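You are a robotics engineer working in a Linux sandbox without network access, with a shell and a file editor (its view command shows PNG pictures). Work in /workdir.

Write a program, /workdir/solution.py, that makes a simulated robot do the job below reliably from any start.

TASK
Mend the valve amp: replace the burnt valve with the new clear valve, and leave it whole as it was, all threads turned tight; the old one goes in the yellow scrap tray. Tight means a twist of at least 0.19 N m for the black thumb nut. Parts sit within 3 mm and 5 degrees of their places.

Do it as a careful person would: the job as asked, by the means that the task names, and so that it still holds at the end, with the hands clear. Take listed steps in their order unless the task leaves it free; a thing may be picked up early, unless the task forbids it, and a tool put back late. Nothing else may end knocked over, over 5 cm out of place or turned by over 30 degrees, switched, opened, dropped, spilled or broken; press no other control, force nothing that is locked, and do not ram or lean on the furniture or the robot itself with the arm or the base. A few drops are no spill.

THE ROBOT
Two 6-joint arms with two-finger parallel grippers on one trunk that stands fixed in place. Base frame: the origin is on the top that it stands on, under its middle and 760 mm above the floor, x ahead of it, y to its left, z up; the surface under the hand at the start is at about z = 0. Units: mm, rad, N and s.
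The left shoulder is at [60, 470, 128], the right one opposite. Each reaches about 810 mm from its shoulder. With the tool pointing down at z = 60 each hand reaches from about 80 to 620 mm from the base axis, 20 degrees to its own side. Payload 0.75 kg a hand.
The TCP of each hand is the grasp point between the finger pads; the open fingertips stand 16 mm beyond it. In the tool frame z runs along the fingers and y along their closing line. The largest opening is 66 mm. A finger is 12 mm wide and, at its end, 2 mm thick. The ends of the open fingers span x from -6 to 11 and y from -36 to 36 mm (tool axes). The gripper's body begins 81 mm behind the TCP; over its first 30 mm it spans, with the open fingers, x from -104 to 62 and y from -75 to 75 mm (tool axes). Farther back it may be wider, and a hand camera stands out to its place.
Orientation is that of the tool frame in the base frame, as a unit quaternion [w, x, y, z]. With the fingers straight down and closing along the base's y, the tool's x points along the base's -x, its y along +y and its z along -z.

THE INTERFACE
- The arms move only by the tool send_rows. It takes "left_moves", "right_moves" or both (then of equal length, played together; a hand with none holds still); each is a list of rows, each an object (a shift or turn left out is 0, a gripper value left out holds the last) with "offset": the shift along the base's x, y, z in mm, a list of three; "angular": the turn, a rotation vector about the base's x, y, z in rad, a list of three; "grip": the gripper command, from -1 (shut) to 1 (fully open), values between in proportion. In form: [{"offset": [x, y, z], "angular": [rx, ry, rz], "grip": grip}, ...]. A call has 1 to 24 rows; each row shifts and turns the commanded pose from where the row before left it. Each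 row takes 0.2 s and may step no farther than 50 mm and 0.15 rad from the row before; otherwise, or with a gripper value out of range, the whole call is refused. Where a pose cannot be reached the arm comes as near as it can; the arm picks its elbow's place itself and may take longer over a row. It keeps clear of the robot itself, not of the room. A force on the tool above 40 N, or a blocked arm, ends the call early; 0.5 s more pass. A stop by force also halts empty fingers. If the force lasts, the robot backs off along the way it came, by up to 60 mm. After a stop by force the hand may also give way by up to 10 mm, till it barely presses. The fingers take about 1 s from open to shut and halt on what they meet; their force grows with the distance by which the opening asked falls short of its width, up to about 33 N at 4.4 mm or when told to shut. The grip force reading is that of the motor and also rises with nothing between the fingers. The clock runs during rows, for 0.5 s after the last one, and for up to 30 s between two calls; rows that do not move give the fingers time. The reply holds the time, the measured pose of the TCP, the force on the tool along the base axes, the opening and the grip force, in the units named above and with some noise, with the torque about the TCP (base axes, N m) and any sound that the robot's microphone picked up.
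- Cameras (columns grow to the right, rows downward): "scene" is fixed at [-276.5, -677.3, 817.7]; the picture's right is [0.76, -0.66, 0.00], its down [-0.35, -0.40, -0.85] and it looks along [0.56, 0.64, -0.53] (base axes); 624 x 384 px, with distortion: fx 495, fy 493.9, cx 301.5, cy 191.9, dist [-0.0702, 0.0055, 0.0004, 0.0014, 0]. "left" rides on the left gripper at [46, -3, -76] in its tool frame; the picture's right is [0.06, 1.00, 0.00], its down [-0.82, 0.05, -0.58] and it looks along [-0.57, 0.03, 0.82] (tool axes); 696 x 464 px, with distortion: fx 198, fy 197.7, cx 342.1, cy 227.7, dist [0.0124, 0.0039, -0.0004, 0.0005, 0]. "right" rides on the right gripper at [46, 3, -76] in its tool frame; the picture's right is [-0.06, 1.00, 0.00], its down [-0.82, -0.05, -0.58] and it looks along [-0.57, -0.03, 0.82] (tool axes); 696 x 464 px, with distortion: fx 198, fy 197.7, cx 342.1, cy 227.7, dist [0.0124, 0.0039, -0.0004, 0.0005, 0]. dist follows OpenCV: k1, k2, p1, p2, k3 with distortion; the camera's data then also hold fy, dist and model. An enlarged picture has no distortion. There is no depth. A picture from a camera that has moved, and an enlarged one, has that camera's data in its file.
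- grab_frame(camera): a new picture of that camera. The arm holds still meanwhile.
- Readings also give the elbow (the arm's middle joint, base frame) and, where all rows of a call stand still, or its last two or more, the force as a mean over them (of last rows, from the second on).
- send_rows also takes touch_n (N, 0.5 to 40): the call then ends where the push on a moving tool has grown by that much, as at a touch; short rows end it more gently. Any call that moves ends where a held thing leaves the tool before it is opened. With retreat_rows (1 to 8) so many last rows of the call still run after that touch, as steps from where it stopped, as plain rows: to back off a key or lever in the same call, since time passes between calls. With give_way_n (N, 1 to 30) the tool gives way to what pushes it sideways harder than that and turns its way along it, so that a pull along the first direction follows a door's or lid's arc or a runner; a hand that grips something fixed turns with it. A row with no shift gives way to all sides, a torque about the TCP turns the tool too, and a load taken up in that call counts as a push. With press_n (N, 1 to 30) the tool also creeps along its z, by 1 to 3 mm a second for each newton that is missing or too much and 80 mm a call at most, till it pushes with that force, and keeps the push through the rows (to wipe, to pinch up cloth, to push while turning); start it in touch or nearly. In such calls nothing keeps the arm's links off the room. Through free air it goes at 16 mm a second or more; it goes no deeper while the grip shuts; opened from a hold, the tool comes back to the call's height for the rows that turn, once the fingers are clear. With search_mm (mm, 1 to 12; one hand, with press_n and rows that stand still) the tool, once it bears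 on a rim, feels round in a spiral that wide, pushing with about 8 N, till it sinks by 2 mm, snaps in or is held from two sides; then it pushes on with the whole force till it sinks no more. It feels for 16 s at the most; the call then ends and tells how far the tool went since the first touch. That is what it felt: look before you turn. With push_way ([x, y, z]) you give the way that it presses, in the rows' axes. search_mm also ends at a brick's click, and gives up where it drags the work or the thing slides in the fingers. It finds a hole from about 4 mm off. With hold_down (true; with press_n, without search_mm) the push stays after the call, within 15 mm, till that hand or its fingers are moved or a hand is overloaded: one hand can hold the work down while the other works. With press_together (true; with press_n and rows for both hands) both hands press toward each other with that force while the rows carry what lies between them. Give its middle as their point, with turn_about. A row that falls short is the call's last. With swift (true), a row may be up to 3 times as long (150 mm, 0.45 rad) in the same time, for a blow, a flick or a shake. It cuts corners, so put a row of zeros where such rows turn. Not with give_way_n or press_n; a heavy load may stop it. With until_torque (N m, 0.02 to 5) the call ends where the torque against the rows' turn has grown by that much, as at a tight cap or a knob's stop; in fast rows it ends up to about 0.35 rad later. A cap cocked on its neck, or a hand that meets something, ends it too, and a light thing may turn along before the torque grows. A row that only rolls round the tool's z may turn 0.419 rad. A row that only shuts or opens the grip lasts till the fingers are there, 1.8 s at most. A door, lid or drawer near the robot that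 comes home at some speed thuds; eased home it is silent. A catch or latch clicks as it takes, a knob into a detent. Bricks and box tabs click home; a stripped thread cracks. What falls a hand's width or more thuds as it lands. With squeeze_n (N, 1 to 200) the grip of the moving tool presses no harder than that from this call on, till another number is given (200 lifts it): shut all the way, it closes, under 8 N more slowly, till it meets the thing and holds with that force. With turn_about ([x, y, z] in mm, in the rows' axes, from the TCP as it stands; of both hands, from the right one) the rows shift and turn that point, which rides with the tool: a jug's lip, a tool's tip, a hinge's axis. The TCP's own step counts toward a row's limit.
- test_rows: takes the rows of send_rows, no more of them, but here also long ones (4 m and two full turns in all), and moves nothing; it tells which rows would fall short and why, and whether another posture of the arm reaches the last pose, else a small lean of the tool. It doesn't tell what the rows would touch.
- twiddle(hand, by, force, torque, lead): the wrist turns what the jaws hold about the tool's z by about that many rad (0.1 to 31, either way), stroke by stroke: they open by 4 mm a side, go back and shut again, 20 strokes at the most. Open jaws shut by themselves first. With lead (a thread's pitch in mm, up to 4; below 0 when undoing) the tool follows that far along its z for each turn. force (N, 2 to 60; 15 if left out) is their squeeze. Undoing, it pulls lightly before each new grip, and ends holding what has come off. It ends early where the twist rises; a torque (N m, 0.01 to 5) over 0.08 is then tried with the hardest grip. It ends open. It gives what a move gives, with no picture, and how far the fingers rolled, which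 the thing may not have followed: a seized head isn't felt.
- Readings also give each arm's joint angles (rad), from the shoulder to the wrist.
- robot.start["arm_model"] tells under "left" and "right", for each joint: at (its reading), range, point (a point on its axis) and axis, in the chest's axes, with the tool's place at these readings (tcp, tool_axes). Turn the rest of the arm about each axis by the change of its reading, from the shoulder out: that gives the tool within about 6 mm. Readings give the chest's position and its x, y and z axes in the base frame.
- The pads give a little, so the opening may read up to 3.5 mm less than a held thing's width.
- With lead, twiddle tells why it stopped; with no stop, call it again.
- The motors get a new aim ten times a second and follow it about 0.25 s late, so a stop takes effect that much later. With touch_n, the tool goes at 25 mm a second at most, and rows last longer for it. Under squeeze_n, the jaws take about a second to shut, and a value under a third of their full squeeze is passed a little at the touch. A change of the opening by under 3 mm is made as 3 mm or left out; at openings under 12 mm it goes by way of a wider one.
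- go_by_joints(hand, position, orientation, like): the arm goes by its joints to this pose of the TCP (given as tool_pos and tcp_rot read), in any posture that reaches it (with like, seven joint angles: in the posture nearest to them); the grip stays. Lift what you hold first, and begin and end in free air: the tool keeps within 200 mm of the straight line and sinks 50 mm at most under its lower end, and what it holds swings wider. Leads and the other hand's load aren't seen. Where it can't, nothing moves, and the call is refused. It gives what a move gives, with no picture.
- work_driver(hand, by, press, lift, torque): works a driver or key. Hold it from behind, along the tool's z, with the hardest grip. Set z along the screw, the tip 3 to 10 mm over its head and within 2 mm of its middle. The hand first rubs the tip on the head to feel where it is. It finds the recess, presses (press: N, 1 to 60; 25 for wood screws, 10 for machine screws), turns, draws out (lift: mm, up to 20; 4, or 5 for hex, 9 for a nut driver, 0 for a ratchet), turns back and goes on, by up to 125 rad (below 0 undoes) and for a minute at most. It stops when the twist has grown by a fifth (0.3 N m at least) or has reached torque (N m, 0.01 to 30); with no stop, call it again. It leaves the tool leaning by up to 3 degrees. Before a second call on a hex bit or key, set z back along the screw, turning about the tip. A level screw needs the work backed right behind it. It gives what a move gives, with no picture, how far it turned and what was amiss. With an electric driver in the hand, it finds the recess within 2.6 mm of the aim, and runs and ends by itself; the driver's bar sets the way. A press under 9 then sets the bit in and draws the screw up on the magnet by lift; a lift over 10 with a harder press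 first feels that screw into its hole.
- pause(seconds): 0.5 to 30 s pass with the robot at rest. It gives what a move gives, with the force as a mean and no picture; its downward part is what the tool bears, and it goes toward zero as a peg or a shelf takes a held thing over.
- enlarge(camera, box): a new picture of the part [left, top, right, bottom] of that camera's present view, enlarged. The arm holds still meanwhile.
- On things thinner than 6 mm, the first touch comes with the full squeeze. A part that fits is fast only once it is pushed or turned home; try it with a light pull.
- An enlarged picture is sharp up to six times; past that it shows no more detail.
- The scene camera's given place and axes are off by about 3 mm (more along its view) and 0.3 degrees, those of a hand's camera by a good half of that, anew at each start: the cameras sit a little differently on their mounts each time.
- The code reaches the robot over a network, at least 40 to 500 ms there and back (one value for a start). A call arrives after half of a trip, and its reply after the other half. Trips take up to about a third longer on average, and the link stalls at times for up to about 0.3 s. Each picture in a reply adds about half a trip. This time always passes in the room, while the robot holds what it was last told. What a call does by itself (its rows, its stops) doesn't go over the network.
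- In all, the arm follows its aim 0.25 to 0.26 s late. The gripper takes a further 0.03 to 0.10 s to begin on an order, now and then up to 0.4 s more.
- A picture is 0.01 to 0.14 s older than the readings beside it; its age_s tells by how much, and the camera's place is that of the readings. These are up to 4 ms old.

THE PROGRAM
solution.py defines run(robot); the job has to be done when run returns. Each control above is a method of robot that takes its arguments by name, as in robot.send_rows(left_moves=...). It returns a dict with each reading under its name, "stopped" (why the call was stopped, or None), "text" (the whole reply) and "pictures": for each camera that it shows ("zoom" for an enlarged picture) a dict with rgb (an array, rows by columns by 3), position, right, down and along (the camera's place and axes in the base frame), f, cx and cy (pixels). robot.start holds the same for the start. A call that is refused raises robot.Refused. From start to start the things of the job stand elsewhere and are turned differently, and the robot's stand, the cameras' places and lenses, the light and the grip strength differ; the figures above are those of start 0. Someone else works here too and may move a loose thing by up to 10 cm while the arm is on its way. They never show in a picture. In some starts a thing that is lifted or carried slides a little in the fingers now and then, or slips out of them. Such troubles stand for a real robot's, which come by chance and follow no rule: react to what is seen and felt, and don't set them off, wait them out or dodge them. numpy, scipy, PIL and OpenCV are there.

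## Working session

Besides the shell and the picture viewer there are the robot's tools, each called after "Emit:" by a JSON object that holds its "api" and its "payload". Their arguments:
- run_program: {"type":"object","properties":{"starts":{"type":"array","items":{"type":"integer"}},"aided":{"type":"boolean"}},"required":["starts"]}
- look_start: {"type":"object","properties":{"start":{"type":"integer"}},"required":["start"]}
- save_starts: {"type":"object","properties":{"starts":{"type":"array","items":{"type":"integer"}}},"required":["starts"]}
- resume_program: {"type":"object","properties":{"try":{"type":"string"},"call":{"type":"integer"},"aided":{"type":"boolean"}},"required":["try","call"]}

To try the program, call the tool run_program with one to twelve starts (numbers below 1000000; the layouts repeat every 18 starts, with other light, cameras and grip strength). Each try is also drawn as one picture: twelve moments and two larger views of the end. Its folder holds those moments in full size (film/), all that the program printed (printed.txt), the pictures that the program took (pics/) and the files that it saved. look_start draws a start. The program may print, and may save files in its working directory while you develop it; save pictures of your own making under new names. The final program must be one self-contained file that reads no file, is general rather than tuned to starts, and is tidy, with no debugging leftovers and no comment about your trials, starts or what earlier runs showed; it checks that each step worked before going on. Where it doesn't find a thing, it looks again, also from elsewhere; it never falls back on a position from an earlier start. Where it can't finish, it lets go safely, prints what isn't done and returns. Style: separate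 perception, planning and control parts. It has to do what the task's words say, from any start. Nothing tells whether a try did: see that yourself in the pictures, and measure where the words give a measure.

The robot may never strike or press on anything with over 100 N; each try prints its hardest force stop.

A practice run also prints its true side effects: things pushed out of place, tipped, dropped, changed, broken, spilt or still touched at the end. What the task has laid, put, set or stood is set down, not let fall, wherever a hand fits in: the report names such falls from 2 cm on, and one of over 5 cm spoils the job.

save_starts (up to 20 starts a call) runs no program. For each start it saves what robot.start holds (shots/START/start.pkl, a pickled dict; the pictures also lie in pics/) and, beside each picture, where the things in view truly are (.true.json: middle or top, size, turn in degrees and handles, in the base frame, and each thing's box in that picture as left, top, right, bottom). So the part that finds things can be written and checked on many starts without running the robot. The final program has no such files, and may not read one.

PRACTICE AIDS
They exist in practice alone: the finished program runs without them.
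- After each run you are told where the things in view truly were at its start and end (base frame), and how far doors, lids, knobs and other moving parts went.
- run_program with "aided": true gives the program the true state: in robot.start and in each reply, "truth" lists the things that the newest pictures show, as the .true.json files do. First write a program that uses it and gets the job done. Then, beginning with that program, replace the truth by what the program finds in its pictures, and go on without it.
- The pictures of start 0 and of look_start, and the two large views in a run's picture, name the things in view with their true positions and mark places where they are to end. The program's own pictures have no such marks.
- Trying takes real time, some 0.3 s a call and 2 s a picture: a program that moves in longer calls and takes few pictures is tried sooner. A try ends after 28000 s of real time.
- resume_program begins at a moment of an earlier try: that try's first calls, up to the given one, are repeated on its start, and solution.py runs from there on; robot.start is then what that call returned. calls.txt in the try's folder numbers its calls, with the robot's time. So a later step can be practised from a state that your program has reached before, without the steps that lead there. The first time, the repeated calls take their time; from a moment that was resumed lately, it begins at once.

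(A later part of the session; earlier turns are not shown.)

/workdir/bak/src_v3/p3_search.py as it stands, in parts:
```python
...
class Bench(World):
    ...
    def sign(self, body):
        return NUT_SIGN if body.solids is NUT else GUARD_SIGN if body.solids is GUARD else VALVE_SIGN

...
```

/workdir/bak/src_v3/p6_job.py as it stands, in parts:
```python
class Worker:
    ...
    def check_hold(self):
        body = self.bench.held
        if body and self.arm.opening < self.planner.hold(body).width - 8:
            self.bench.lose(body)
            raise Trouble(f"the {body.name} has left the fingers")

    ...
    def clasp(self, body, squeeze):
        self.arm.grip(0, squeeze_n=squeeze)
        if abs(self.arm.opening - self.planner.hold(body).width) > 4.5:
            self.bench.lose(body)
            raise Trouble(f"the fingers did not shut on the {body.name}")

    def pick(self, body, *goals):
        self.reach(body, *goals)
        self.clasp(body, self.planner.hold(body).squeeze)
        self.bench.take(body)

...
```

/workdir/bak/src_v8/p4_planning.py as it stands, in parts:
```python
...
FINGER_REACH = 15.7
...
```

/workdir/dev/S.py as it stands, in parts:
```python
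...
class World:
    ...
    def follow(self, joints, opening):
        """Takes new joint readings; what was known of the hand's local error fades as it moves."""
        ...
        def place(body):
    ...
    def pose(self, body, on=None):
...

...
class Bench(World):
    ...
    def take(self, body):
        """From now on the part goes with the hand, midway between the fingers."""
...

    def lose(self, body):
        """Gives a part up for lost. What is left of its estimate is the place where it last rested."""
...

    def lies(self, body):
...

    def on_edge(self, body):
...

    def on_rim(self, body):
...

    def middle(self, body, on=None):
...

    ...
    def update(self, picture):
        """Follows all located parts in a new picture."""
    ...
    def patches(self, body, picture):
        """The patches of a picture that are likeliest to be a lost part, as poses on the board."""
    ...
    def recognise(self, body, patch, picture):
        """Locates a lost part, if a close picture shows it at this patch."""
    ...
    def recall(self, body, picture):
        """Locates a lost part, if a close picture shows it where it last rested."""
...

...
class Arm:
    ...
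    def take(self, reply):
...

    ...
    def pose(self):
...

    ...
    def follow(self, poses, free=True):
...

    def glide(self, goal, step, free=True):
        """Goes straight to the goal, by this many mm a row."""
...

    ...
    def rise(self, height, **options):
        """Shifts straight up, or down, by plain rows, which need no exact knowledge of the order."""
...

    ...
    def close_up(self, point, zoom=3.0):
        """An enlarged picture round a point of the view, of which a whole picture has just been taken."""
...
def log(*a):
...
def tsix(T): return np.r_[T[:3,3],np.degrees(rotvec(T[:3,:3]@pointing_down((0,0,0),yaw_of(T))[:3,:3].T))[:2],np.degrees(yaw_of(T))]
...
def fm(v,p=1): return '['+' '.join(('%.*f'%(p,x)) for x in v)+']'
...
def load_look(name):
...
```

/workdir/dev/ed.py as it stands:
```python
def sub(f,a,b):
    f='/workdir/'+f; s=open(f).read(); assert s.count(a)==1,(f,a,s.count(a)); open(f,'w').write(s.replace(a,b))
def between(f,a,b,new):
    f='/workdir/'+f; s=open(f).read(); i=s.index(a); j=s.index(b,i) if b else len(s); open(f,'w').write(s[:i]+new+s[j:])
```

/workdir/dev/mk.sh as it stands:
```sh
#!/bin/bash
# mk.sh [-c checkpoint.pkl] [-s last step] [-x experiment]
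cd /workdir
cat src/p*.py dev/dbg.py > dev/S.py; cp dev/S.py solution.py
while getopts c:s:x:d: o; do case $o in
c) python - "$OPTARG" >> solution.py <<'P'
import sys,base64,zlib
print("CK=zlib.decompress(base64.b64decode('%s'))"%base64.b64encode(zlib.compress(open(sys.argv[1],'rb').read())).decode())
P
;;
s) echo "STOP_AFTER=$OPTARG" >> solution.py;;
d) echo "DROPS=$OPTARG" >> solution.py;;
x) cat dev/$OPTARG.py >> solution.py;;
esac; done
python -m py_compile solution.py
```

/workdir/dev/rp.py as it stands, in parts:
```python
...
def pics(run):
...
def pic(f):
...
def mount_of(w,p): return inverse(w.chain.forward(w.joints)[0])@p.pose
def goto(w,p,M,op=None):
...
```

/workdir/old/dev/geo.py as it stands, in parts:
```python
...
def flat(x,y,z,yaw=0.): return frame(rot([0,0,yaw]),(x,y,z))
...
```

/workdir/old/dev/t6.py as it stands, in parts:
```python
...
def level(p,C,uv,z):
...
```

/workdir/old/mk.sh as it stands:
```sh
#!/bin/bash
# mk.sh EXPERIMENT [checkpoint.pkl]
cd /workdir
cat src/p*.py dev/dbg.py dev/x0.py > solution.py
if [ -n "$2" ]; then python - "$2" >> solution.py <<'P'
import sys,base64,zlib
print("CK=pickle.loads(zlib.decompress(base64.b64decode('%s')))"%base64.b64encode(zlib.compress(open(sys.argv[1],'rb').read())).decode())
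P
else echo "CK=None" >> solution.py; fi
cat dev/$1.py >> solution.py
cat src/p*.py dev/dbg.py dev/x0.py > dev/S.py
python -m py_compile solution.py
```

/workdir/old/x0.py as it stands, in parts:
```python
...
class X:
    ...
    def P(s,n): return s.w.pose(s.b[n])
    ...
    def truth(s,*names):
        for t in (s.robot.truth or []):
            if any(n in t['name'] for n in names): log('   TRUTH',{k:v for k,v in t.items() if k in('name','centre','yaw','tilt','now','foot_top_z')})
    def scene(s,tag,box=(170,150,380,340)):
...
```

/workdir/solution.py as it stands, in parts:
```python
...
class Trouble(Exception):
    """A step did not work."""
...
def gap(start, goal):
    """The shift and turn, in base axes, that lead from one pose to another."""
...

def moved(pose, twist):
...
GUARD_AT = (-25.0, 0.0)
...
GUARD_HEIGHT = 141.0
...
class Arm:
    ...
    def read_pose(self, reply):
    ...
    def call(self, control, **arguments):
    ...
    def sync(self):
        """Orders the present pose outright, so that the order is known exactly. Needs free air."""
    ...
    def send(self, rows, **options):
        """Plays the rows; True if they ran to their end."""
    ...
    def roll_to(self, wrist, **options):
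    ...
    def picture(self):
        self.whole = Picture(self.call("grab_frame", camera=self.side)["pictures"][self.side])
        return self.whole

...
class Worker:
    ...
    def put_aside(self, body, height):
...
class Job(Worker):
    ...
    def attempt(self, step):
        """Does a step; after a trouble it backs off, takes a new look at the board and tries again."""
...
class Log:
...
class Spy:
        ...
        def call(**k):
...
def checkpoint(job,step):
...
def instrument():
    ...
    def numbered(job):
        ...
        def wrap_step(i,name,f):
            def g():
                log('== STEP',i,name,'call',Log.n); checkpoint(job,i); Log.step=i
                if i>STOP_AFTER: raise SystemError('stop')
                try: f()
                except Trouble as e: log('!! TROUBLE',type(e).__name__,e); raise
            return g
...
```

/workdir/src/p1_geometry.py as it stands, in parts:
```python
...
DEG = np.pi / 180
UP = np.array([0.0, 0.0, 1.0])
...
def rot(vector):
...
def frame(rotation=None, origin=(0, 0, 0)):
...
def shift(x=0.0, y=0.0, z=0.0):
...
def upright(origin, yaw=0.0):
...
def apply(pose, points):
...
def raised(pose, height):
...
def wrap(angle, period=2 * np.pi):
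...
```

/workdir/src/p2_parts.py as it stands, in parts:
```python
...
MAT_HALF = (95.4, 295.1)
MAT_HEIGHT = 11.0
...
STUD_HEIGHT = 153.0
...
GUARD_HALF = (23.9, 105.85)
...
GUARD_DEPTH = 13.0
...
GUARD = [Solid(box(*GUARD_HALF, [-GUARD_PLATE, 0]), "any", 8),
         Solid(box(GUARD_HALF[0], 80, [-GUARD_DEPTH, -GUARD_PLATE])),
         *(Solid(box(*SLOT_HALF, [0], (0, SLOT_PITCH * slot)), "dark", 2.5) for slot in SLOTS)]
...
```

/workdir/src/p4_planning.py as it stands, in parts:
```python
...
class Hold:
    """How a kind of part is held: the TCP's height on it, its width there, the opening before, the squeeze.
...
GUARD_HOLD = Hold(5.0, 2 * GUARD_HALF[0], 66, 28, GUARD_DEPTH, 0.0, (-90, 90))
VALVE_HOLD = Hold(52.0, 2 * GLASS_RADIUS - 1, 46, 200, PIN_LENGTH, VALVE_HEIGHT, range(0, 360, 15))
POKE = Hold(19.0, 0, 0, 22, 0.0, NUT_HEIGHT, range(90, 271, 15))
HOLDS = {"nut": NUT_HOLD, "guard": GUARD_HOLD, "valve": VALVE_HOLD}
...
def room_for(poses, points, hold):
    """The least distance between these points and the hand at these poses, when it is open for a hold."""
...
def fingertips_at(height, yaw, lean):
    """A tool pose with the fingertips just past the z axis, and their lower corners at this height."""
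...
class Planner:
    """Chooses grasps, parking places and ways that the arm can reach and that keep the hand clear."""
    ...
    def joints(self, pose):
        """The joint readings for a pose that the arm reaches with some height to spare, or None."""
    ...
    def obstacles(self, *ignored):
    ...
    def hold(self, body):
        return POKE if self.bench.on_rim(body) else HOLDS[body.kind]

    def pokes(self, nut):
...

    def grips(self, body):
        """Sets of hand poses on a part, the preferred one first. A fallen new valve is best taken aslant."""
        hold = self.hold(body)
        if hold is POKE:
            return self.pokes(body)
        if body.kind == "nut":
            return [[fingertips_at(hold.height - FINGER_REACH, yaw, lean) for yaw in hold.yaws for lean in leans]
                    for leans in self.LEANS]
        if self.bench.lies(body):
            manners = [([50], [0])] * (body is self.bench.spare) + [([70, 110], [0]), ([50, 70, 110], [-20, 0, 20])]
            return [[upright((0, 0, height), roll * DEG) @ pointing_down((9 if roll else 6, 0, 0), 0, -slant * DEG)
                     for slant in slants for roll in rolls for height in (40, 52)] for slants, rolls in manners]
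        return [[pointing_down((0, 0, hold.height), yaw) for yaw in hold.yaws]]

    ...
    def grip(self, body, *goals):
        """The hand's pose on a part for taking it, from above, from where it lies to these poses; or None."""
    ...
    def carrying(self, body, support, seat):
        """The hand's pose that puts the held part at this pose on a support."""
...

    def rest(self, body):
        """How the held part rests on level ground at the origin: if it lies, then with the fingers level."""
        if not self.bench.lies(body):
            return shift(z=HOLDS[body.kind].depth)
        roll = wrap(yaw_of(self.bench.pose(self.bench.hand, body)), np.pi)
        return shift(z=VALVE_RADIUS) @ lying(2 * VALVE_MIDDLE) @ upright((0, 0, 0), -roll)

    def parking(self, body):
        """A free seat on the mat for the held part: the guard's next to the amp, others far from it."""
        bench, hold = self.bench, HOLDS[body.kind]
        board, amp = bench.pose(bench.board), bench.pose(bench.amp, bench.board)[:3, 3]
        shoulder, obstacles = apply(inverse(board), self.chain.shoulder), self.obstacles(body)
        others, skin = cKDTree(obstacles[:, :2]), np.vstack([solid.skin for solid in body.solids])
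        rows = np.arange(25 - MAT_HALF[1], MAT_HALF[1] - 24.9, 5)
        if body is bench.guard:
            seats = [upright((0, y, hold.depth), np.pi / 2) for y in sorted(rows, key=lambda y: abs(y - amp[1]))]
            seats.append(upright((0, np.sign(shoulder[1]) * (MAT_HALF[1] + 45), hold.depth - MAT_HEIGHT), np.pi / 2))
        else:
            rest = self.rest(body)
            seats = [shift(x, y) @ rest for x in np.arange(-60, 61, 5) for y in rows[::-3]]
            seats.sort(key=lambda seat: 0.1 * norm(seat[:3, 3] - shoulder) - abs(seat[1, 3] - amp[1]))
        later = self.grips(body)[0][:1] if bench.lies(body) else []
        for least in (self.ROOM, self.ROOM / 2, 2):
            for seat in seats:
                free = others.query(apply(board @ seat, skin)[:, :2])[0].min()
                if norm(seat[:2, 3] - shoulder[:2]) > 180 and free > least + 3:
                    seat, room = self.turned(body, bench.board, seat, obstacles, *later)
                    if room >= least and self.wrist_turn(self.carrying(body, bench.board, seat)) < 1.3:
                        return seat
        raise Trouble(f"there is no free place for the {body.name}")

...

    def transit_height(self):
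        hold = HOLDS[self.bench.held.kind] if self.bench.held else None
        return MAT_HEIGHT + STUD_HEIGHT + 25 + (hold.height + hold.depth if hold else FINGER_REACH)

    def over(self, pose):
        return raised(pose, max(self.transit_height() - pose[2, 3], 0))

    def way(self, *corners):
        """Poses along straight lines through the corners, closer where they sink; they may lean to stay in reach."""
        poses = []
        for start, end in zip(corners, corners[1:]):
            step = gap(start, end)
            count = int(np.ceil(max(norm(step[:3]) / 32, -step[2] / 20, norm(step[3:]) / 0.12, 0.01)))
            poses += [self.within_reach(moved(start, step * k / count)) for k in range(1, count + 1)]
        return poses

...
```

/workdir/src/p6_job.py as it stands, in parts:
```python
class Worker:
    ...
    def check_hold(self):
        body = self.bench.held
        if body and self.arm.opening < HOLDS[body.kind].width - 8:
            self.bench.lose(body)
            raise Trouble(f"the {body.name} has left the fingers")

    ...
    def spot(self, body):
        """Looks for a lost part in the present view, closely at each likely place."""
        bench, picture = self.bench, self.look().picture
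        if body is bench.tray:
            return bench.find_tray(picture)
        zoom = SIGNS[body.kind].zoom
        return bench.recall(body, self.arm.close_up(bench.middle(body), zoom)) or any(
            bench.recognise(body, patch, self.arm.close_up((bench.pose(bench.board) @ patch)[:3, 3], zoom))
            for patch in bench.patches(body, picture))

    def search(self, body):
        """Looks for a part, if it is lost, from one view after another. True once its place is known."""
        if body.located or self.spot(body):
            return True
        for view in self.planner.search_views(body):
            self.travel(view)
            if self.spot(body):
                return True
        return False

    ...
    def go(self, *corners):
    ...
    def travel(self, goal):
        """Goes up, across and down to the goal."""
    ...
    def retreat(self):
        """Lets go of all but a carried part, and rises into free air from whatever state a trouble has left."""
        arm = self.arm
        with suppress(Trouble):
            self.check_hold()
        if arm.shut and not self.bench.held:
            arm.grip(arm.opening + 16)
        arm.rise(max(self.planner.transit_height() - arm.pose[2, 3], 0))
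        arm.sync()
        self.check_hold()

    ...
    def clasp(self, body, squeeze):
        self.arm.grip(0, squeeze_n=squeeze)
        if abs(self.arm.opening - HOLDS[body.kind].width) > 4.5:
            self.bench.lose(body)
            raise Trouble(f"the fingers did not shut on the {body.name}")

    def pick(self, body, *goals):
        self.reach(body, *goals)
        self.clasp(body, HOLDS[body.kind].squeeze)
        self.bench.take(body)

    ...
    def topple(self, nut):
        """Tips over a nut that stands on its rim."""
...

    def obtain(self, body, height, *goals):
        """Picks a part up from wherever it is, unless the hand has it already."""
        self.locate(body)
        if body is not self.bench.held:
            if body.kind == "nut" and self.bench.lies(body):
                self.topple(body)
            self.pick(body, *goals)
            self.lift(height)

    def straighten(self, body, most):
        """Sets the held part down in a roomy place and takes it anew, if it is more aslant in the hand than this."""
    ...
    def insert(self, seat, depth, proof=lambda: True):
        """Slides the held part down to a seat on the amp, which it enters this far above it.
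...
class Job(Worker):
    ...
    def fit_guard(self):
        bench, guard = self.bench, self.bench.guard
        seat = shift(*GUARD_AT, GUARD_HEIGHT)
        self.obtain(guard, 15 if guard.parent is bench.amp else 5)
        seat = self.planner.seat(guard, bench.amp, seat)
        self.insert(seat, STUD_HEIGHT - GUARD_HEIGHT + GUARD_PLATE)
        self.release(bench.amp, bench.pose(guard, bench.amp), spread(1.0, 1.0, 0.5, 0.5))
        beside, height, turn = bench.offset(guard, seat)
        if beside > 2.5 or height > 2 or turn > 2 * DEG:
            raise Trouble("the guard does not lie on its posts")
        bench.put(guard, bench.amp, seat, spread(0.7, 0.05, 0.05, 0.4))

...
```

```bash
cd /workdir && python - <<'E'
import sys; sys.path.insert(0,'dev')
from ed import *
f='src/p4_planning.py'
sub(f,'''VALVE_HOLD = Hold(''','''FLANGE_HOLD = Hold(5.0, GUARD_DEPTH, 44, 28, 0.0, 0.0, (-90, 90))
VALVE_HOLD = Hold(''')
sub(f,'''        return POKE if self.bench.on_rim(body) else HOLDS[body.kind]
''','''        return POKE if self.bench.on_rim(body) else FLANGE_HOLD if self.bench.on_edge(body) else HOLDS[body.kind]
''')
sub(f,'''        if body.kind == "nut":
            return [[fingertips_at(hold.height - FINGER_REACH, yaw, lean) for yaw in hold.yaws for lean in leans]
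                    for leans in self.LEANS]
''','''        if body.kind != "valve":
            top = self.upper_flange(body) if hold is FLANGE_HOLD else shift()
            return [[top @ fingertips_at(hold.height - FINGER_REACH, yaw, lean) for yaw in hold.yaws for lean in leans]
                    for leans in self.LEANS]
''')
sub(f,'''    def grips(self, body):
''','''    def upper_flange(self, guard):
        """The frame, on a guard that stands on its edge, of the face that is uppermost."""
        side = np.sign(self.bench.pose(guard)[2, 0])
        return frame(rot((0, side * np.pi / 2, 0)), (side * GUARD_HALF[0], 0, -GUARD_DEPTH / 2))

    def grips(self, body):
''')
between(f,'''    def rest(self, body):''','''        roll = wrap(''','''    def rest(self, body):
        """How the held part rests on level ground at the origin.

        A valve that lies does so with the fingers level. A guard on its edge leans so far that it will sink flat.
        """
        if self.bench.on_edge(body):
            leaning = frame(rot((0, -50 * DEG * self.upper_flange(body)[0, 2], 0)))
            return raised(leaning, -apply(leaning, GUARD[1].points)[:, 2].min())
        if not self.bench.lies(body):
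            return shift(z=HOLDS[body.kind].depth)
''')
sub(f,'''        bench, hold = self.bench, HOLDS[body.kind]
        board, amp''','''        bench, rest = self.bench, self.rest(body)
        board, amp''')
between(f,'''            seats = [upright((0, y, hold.depth)''','''            seats = [shift(x, y) @ rest''','''            beside = (0, np.sign(shoulder[1]) * (MAT_HALF[1] + 45), -MAT_HEIGHT)
            places = [(0, y, 0) for y in sorted(rows, key=lambda y: abs(y - amp[1]))] + [beside]
            seats = [upright(place, np.pi / 2) @ rest for place in places]
        else:
''')
between(f,'''    def transit_height(self):''','''    def way(self''','''    def over(self, pose):
        """The pose, raised till the fingers and what they hold are well above the amp."""
        held, lowest = self.bench.held, pose[2, 3] - FINGER_REACH
        if held:
            points = np.vstack([-HOLDS[held.kind].depth * UP, *(solid.points for solid in held.solids)])
            lowest = min(lowest, apply(pose @ self.bench.pose(held, self.bench.hand), points)[:, 2].min())
        return raised(pose, max(MAT_HEIGHT + STUD_HEIGHT + 25 - lowest, 0))

''')
f='src/p6_job.py'
sub(f,'self.arm.opening < HOLDS[body.kind].width - 8','self.arm.opening < self.planner.hold(body).width - 8')
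sub(f,'abs(self.arm.opening - HOLDS[body.kind].width)','abs(self.arm.opening - self.planner.hold(body).width)')
sub(f,'self.clasp(body, HOLDS[body.kind].squeeze)','self.clasp(body, self.planner.hold(body).squeeze)')
sub(f,'arm.rise(max(self.planner.transit_height() - arm.pose[2, 3], 0))','arm.rise(self.planner.over(arm.pose)[2, 3] - arm.pose[2, 3])')
between(f,'''        return bench.recall(body,''','''    def search(''','''        found = bench.recall(body, self.arm.close_up(bench.middle(body), zoom)) or any(
            bench.recognise(body, patch, self.arm.close_up((bench.pose(bench.board) @ patch)[:3, 3], zoom))
            for patch in bench.patches(body, picture))
        if found and body is bench.guard:
            bench.update(self.arm.close_up(bench.middle(body), 2))
        return found

''')
sub(f,'''    def obtain(self,''','''    def tip_flat(self, guard):
        """Takes the guard, which stands on its edge, by its upper flange and lets it down flat on a free place."""
        arm, planner = self.arm, self.planner
        self.pick(guard)
        arm.glide(planner.over(arm.pose), 5, free=False)
        self.check_hold()
        goal = planner.carrying(guard, self.bench.board, planner.parking(guard))
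        self.travel(raised(goal, 25))
        arm.glide(raised(goal, -2), 3, free=False)
        arm.grip(FLANGE_HOLD.opening)
        self.bench.lose(guard)
        self.go(arm.pose @ shift(z=-30), planner.over(arm.pose))

    def obtain(self,''')
sub(f,'''            if body.kind == "nut" and self.bench.lies(body):
                self.topple(body)
''','''            if self.bench.on_rim(body):
                self.topple(body)
            elif self.bench.on_edge(body):
                self.tip_flat(body)
''')
sub(f,'''        seat = self.planner.seat(guard, bench.amp, seat)
''','''        self.straighten(guard, 10 * DEG)
        seat = self.planner.seat(guard, bench.amp, seat)
''')
E
bash dev/mk.sh; grep -n "transit_height" src/*; cat dev/x3.py | head -20
cat > dev/t44.py <<'E'
from rp import *
import re
ck=[int(re.findall(r'call (\d+)',l)[0]) for l in open('/workdir/runs/069_start231/log.txt') if l.startswith('== STEP 3')][0]; print(ck)
w,p=load_look('/workdir/runs/069_start231/L%03d'%(ck-1)); M=mount_of(w,p); P=pics('068_start231')
w.lose(w.guard); whole=pic(P[185]); goto(w,whole,M,66); w.update(whole); p=pic(P[186]); p.lens=frame(whole.pose[:3,:3].T@p.pose[:3,:3])
print(w.recognise(w.guard,shift(),p), w.on_edge(w.guard)); pl=Planner(w); print(w.pose(w.guard))
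ob=pl.obstacles(w.guard)
for s in pl.grips(w.guard):
    for g in s:
        T=w.pose(w.guard)@g; print(fm(tsix(T)),pl.joints(T),room_for([T],ob,FLANGE_HOLD))
g=pl.grip(w.guard); T=w.pose(w.guard)@g; w.follow(pl.joints(T),13); w.take(w.guard); w.follow(pl.joints(pl.over(T)),13)
t=time.process_time(); s=pl.parking(w.guard); print(time.process_time()-t, w.pose(w.board)@s); T=pl.carrying(w.guard,w.board,s); print(fm(tsix(T)),pl.joints(T),pl.joints(pl.over(T)))
E
cd dev; python t44.py
```

```text
def EXPERIMENT(job):
    arm=job.arm; arm.sync(); r=arm.robot.r; sh=arm.chain.shoulder; out=[]
    for bear in(-15,-40,-65):
      for d in(110,125,140,155,170,185,200):
        for yaw,lean in[(0,0),(45,0),(90,0),(-90,0),(150,0),(0,-18),(0,-36),(0,18)]:
            p=np.r_[sh[:2],0]+d*heading_way(bear*DEG); goal=frame(None,p)@fingertips_at(3,(bear+yaw)*DEG,lean*DEG)
            g=gap(arm.command,raised(goal,200)); rows=[{'offset':(g[:3]/4).tolist(),'angular':(g[3:]/4).tolist()}]*4+[{'offset':[0,0,-10]}]*20
            t=r.test_rows(left_moves=rows); out.append((bear,d,yaw,lean,goal,t['text']))
    pickle.dump((sh,out),open('probe.pkl','wb'))
157
True True
[[ -0.19   0.95  -0.24 248.51]
 [ -0.16  -0.28  -0.95 231.67]
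 [ -0.97  -0.14   0.21 143.12]
 [  0.     0.     0.     1.  ]]
[255.5 242.6 169.8 -9.6 10.8 165.5] [ 0.73 -0.16  1.96  0.25  1.34 -2.68] 11.594294195348255
[255.5 242.6 169.8 -9.6 10.8 -14.5] [ 0.73 -0.16  1.96  0.25  1.34  0.46] 11.594294195348255
[252.2 243.8 171.3 -14.0 -6.5 165.5] [ 0.85 -0.35  2.14  0.09  1.05 -2.52] 12.606470167128464
[259.3 241.7 170.3 -4.9 28.2 165.5] [ 0.67  0.05  1.79  0.34  1.63 -2.76] 12.606470167128464
[259.3 241.7 170.3 -4.9 28.2 -14.5] [0.66 0.05 1.79 0.34 1.63 0.38] 12.60647016712852
[252.2 243.8 171.3 -14.0 -6.5 -14.5] [ 0.84 -0.35  2.14  0.09  1.05  0.62] 12.60647016712852
[250.5 244.3 171.5 -16.2 -15.2 165.5] [ 0.93 -0.43  2.23 -0.04  0.91 -2.36] 12.28972638350291
[261.0 241.2 170.0 -2.5 36.8 165.5] [ 0.65  0.15  1.71  0.38  1.76 -2.78] 13.534133670463394
[261.0 241.2 170.0 -2.5 36.8 -14.5] [0.65 0.15 1.71 0.38 1.77 0.36] 13.534133670463394
[250.5 244.3 171.5 -16.2 -15.2 -14.5] [ 0.93 -0.43  2.23 -0.04  0.91  0.78] 12.28972638350291
[248.8 244.6 171.3 -18.3 -23.9 165.5] [ 1.03 -0.5   2.33 -0.25  0.79 -2.14] 12.60647016712852
[262.5 240.7 169.3 -0.0 45.4 165.5] [ 0.63  0.25  1.64  0.42  1.89 -2.79] 13.659322468468805
[262.5 240.7 169.3 -0.0 45.4 -14.5] [0.63 0.25 1.64 0.41 1.89 0.35] 13.659322468468805
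[248.8 244.6 171.3 -18.3 -23.9 -14.5] [ 1.03 -0.5   2.33 -0.25  0.8   1.  ] 12.60647016712852
0.09700363600000017 [[  0.03   1.     0.03 262.91]
 [ -0.64   0.04  -0.77 311.58]
 [ -0.77  -0.     0.64  38.  ]
 [  0.     0.     0.     1.  ]]
[262.0 335.4 55.7 -39.9 -1.6 2.3] [ 0.07 -0.2   2.62  0.94  0.88 -0.51] [ 0.07 -0.53  2.2   0.7   1.41  0.07]
```

```bash
cd /workdir && cat > dev/x4.py <<'E'
def guard_truth(job):
    r=job.arm.call('grab_frame',camera='scene'); t=[t for t in r['truth'] if 'guard' in t['name']]
    if not t: t=[t for t in job.arm.call('grab_frame',camera='left')['truth'] if 'guard' in t['name']]
    return t and (t[0]['centre'],t[0]['yaw'],'tilt',t[0]['tilt'],t[0]['foot_top_z'])
def recover(job):
    first=[1]
    def step():
        if first: first.pop(); raise Trouble('staged')
        try: job.put_aside(job.bench.guard,20)
        except Trouble as e: log('!! TROUBLE',e); raise
    print('fell:',guard_truth(job),'call',Log.n); log('== RECOVER'); checkpoint(job,3)
    job.ATTEMPTS=3; ok=job.attempt(step); job.ATTEMPTS=5; print('->',ok,guard_truth(job),'call',Log.n); return ok
def stage(job,share,back):
    arm,b,pl=job.arm,job.bench,job.planner; g=b.guard
    job.obtain(g,5); job.straighten(g,10*DEG); A=pl.over(arm.pose)
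    B=pl.over(pl.carrying(g,b.amp,pl.seat(g,b.amp,shift(*GUARD_AT,GUARD_HEIGHT))))
    if not back: job.travel(B); A,B=B,A
    else: job.go(A)
    arm.roll_to(pl.joints(B)[5],step=0.2)
    d=gap(arm.pose,B); end=moved(arm.pose,d*share); send=arm.send
    def opening(rows,**k):
        rows=[dict(r) for r in rows]; rows[-1]['grip']=1.0; return send(rows,**k)
    arm.send=opening
    try: arm.follow(pl.way(arm.pose,end),free=False)
    finally: del arm.send
    arm.call('pause',seconds=1.5); arm.shut=False; b.lose(g)
def EXPERIMENT(job):
    arm,b=job.arm,job.bench; arm.take(arm.robot.start); arm.command=arm.read_pose(arm.reply)
    if FALLEN:
        if b.guard.located: b.lose(b.guard)
        arm.shut=arm.opening<5; b.guard.last_seen=arm.pose[:3,3]
        if not recover(job): return
    else:
        arm.sync(); job.put_aside(b.guard,20)
    for share,back in STAGES:
        checkpoint(job,3); stage(job,share,back)
        if not recover(job): return
E
bash dev/mk.sh -c runs/069_start231/ck157.pkl -x x4; echo "FALLEN=True; STAGES=[(0.2,0),(0.75,0),(0.85,1),(0.3,1),(0.5,0),(0.6,1)]" >> solution.py
```

```text
(no output)
```

Emit:
{"api": "resume_program", "payload": {"try": "068_start231", "call": 179, "aided": true}}

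```text
start 231: the program ran to its end; ended at 489 s after 250 calls; force stops 0; side effects: none; picture: runs/073_start231/film.png
truly, at the start (base frame, mm): red valve amp middle [258.0, 150.0, 88.0], turned -90.0 degrees; steel valve guard middle [240.0, 150.0, 146.0], turned -90.0 degrees; clear valve middle [240.0, 186.0, 103.0], turned -90.0 degrees; clear valve middle [220.0, -35.0, 54.0], turned -90.0 degrees; black thumb nut middle [240.0, 242.0, 158.0], turned -90.0 degrees; black thumb nut middle [240.0, 58.0, 158.0], turned -90.0 degrees; burnt valve middle [240.0, 114.0, 103.0], turned -90.0 degrees; amp scrap top [309.0, -82.0, 15.0], turned -90.0 degrees; music box lid middle [268.0, -630.0, 80.0], turned to -0.0 degrees (shut 0.0, open 100.0); valve amp leaflet middle [464.0, 356.0, 133.0], turned -90.0 degrees; coffee mill crank middle [490.0, -383.0, 101.0], turned to 0.0 degrees (shut 0.0, open 360.0); coffee bean jar middle [470.0, -470.0, 50.0], turned -90.0 degrees; music box crank middle [280.0, -657.0, 40.0], turned to 0.0 degrees (shut 0.0, open 360.0); music box middle [270.0, -630.0, 38.0], turned -90.0 degrees; coffee pot middle [270.0, -263.0, 45.0], turned 90.0 degrees; tea glass middle [450.0, -620.0, 43.0], turned 90.0 degrees
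truly, at the end (base frame, mm): red valve amp middle [258.0, 150.0, 88.0], turned -90.0 degrees; steel valve guard middle [156.0, 136.0, 61.0], turned 10.0 degrees; clear valve middle [240.0, 186.0, 103.0], turned -90.0 degrees; clear valve middle [220.0, -35.0, 54.0], turned -90.0 degrees; black thumb nut middle [279.0, 421.0, 17.0], turned -93.0 degrees; black thumb nut middle [239.0, 418.0, 17.0], turned -84.0 degrees; burnt valve middle [240.0, 113.0, 103.0], turned -90.0 degrees; amp scrap top [309.0, -82.0, 15.0], turned -90.0 degrees; music box lid middle [268.0, -630.0, 80.0], turned to -0.0 degrees (shut 0.0, open 100.0); coffee mill crank middle [490.0, -383.0, 101.0], turned to 0.0 degrees (shut 0.0, open 360.0); coffee bean jar middle [470.0, -470.0, 50.0], turned -90.0 degrees; music box crank middle [280.0, -657.0, 40.0], turned to 0.0 degrees (shut 0.0, open 360.0); music box middle [270.0, -630.0, 38.0], turned -90.0 degrees; coffee pot middle [270.0, -263.0, 45.0], turned 90.0 degrees; tea glass middle [450.0, -620.0, 43.0], turned 90.0 degrees; coffee mill middle [503.0, -290.0, 118.0], turned -90.0 degrees
truly, parts that move: music box lid turns from 0 (shut) to 100 (open) degrees: -0 at the start, -0 to -0 on the way, -0 at the end; coffee mill crank turns from 0 (shut) to 360 (open) degrees: 0 at the start, 0 to 0 on the way, 0 at the end; music box crank turns from 0 (shut) to 360 (open) degrees: 0 at the start, 0 to 0 on the way, 0 at the end; soda stand head slides from 0 (shut) to 150 (open) mm: 0 at the start, 0 to 0 on the way, 0 at the end; soda siphon stand gas button slides from 0 (shut) to 6 (open) mm: -0 at the start, -0 to -0 on the way, -0 at the end
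fell: ([266.0, 337.0, 49.0], 0.0, 'tilt', 1, [41.0, 57.0]) call 158
Trouble: staged.
-> True ([265.0, 335.0, 18.0], 0.0, 'tilt', 0, [11.0, 24.0]) call 188
fell: ([156.0, 136.0, 61.0], 10.0, 'tilt', 140, [0.0, 123.0]) call 210
Trouble: staged.
Trouble: the guard is nowhere to be seen.
Trouble: the guard is nowhere to be seen.
-> False ([156.0, 136.0, 61.0], 10.0, 'tilt', 140, [0.0, 123.0]) call 407
```

```bash
cd /workdir && ls && wc -l src/p*.py && cat dev/mk.sh && cat dev/x4.py && ls runs | tail -8
```

```text
__pycache__
bak
dev
old
pics
runs
shots
solution.py
src
start0
v
   166 src/p1_geometry.py
   118 src/p2_parts.py
   382 src/p3_perception.py
   409 src/p3_search.py
   286 src/p4_planning.py
   231 src/p5_control.py
   569 src/p6_job.py
  2161 total
#!/bin/bash
# mk.sh [-c checkpoint.pkl] [-s last step] [-x experiment]
cd /workdir
cat src/p*.py dev/dbg.py > dev/S.py; cp dev/S.py solution.py
while getopts c:s:x:d: o; do case $o in
c) python - "$OPTARG" >> solution.py <<'P'
import sys,base64,zlib
print("CK=zlib.decompress(base64.b64decode('%s'))"%base64.b64encode(zlib.compress(open(sys.argv[1],'rb').read())).decode())
P
;;
s) echo "STOP_AFTER=$OPTARG" >> solution.py;;
d) echo "DROPS=$OPTARG" >> solution.py;;
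x) cat dev/$OPTARG.py >> solution.py;;
esac; done
python -m py_compile solution.py
def guard_truth(job):
    r=job.arm.call('grab_frame',camera='scene'); t=[t for t in r['truth'] if 'guard' in t['name']]
    if not t: t=[t for t in job.arm.call('grab_frame',camera='left')['truth'] if 'guard' in t['name']]
    return t and (t[0]['centre'],t[0]['yaw'],'tilt',t[0]['tilt'],t[0]['foot_top_z'])
def recover(job):
    first=[1]
    def step():
        if first: first.pop(); raise Trouble('staged')
        try: job.put_aside(job.bench.guard,20)
        except Trouble as e: log('!! TROUBLE',e); raise
    print('fell:',guard_truth(job),'call',Log.n); log('== RECOVER'); checkpoint(job,3)
    job.ATTEMPTS=3; ok=job.attempt(step); job.ATTEMPTS=5; print('->',ok,guard_truth(job),'call',Log.n); return ok
def stage(job,share,back):
    arm,b,pl=job.arm,job.bench,job.planner; g=b.guard
    job.obtain(g,5); job.straighten(g,10*DEG); A=pl.over(arm.pose)
    B=pl.over(pl.carrying(g,b.amp,pl.seat(g,b.amp,shift(*GUARD_AT,GUARD_HEIGHT))))
    if not back: job.travel(B); A,B=B,A
    else: job.go(A)
    arm.roll_to(pl.joints(B)[5],step=0.2)
    d=gap(arm.pose,B); end=moved(arm.pose,d*share); send=arm.send
    def opening(rows,**k):
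        rows=[dict(r) for r in rows]; rows[-1]['grip']=1.0; return send(rows,**k)
    arm.send=opening
    try: arm.follow(pl.way(arm.pose,end),free=False)
    finally: del arm.send
    arm.call('pause',seconds=1.5); arm.shut=False; b.lose(g)
def EXPERIMENT(job):
    arm,b=job.arm,job.bench; arm.take(arm.robot.start); arm.command=arm.read_pose(arm.reply)
    if FALLEN:
        if b.guard.located: b.lose(b.guard)
        arm.shut=arm.opening<5; b.guard.last_seen=arm.pose[:3,3]
        if not recover(job): return
    else:
        arm.sync(); job.put_aside(b.guard,20)
    for share,back in STAGES:
        checkpoint(job,3); stage(job,share,back)
        if not recover(job): return
069_start223
069_start224
069_start229
069_start231
070_start229
071_start229
072_start231
073_start231
```

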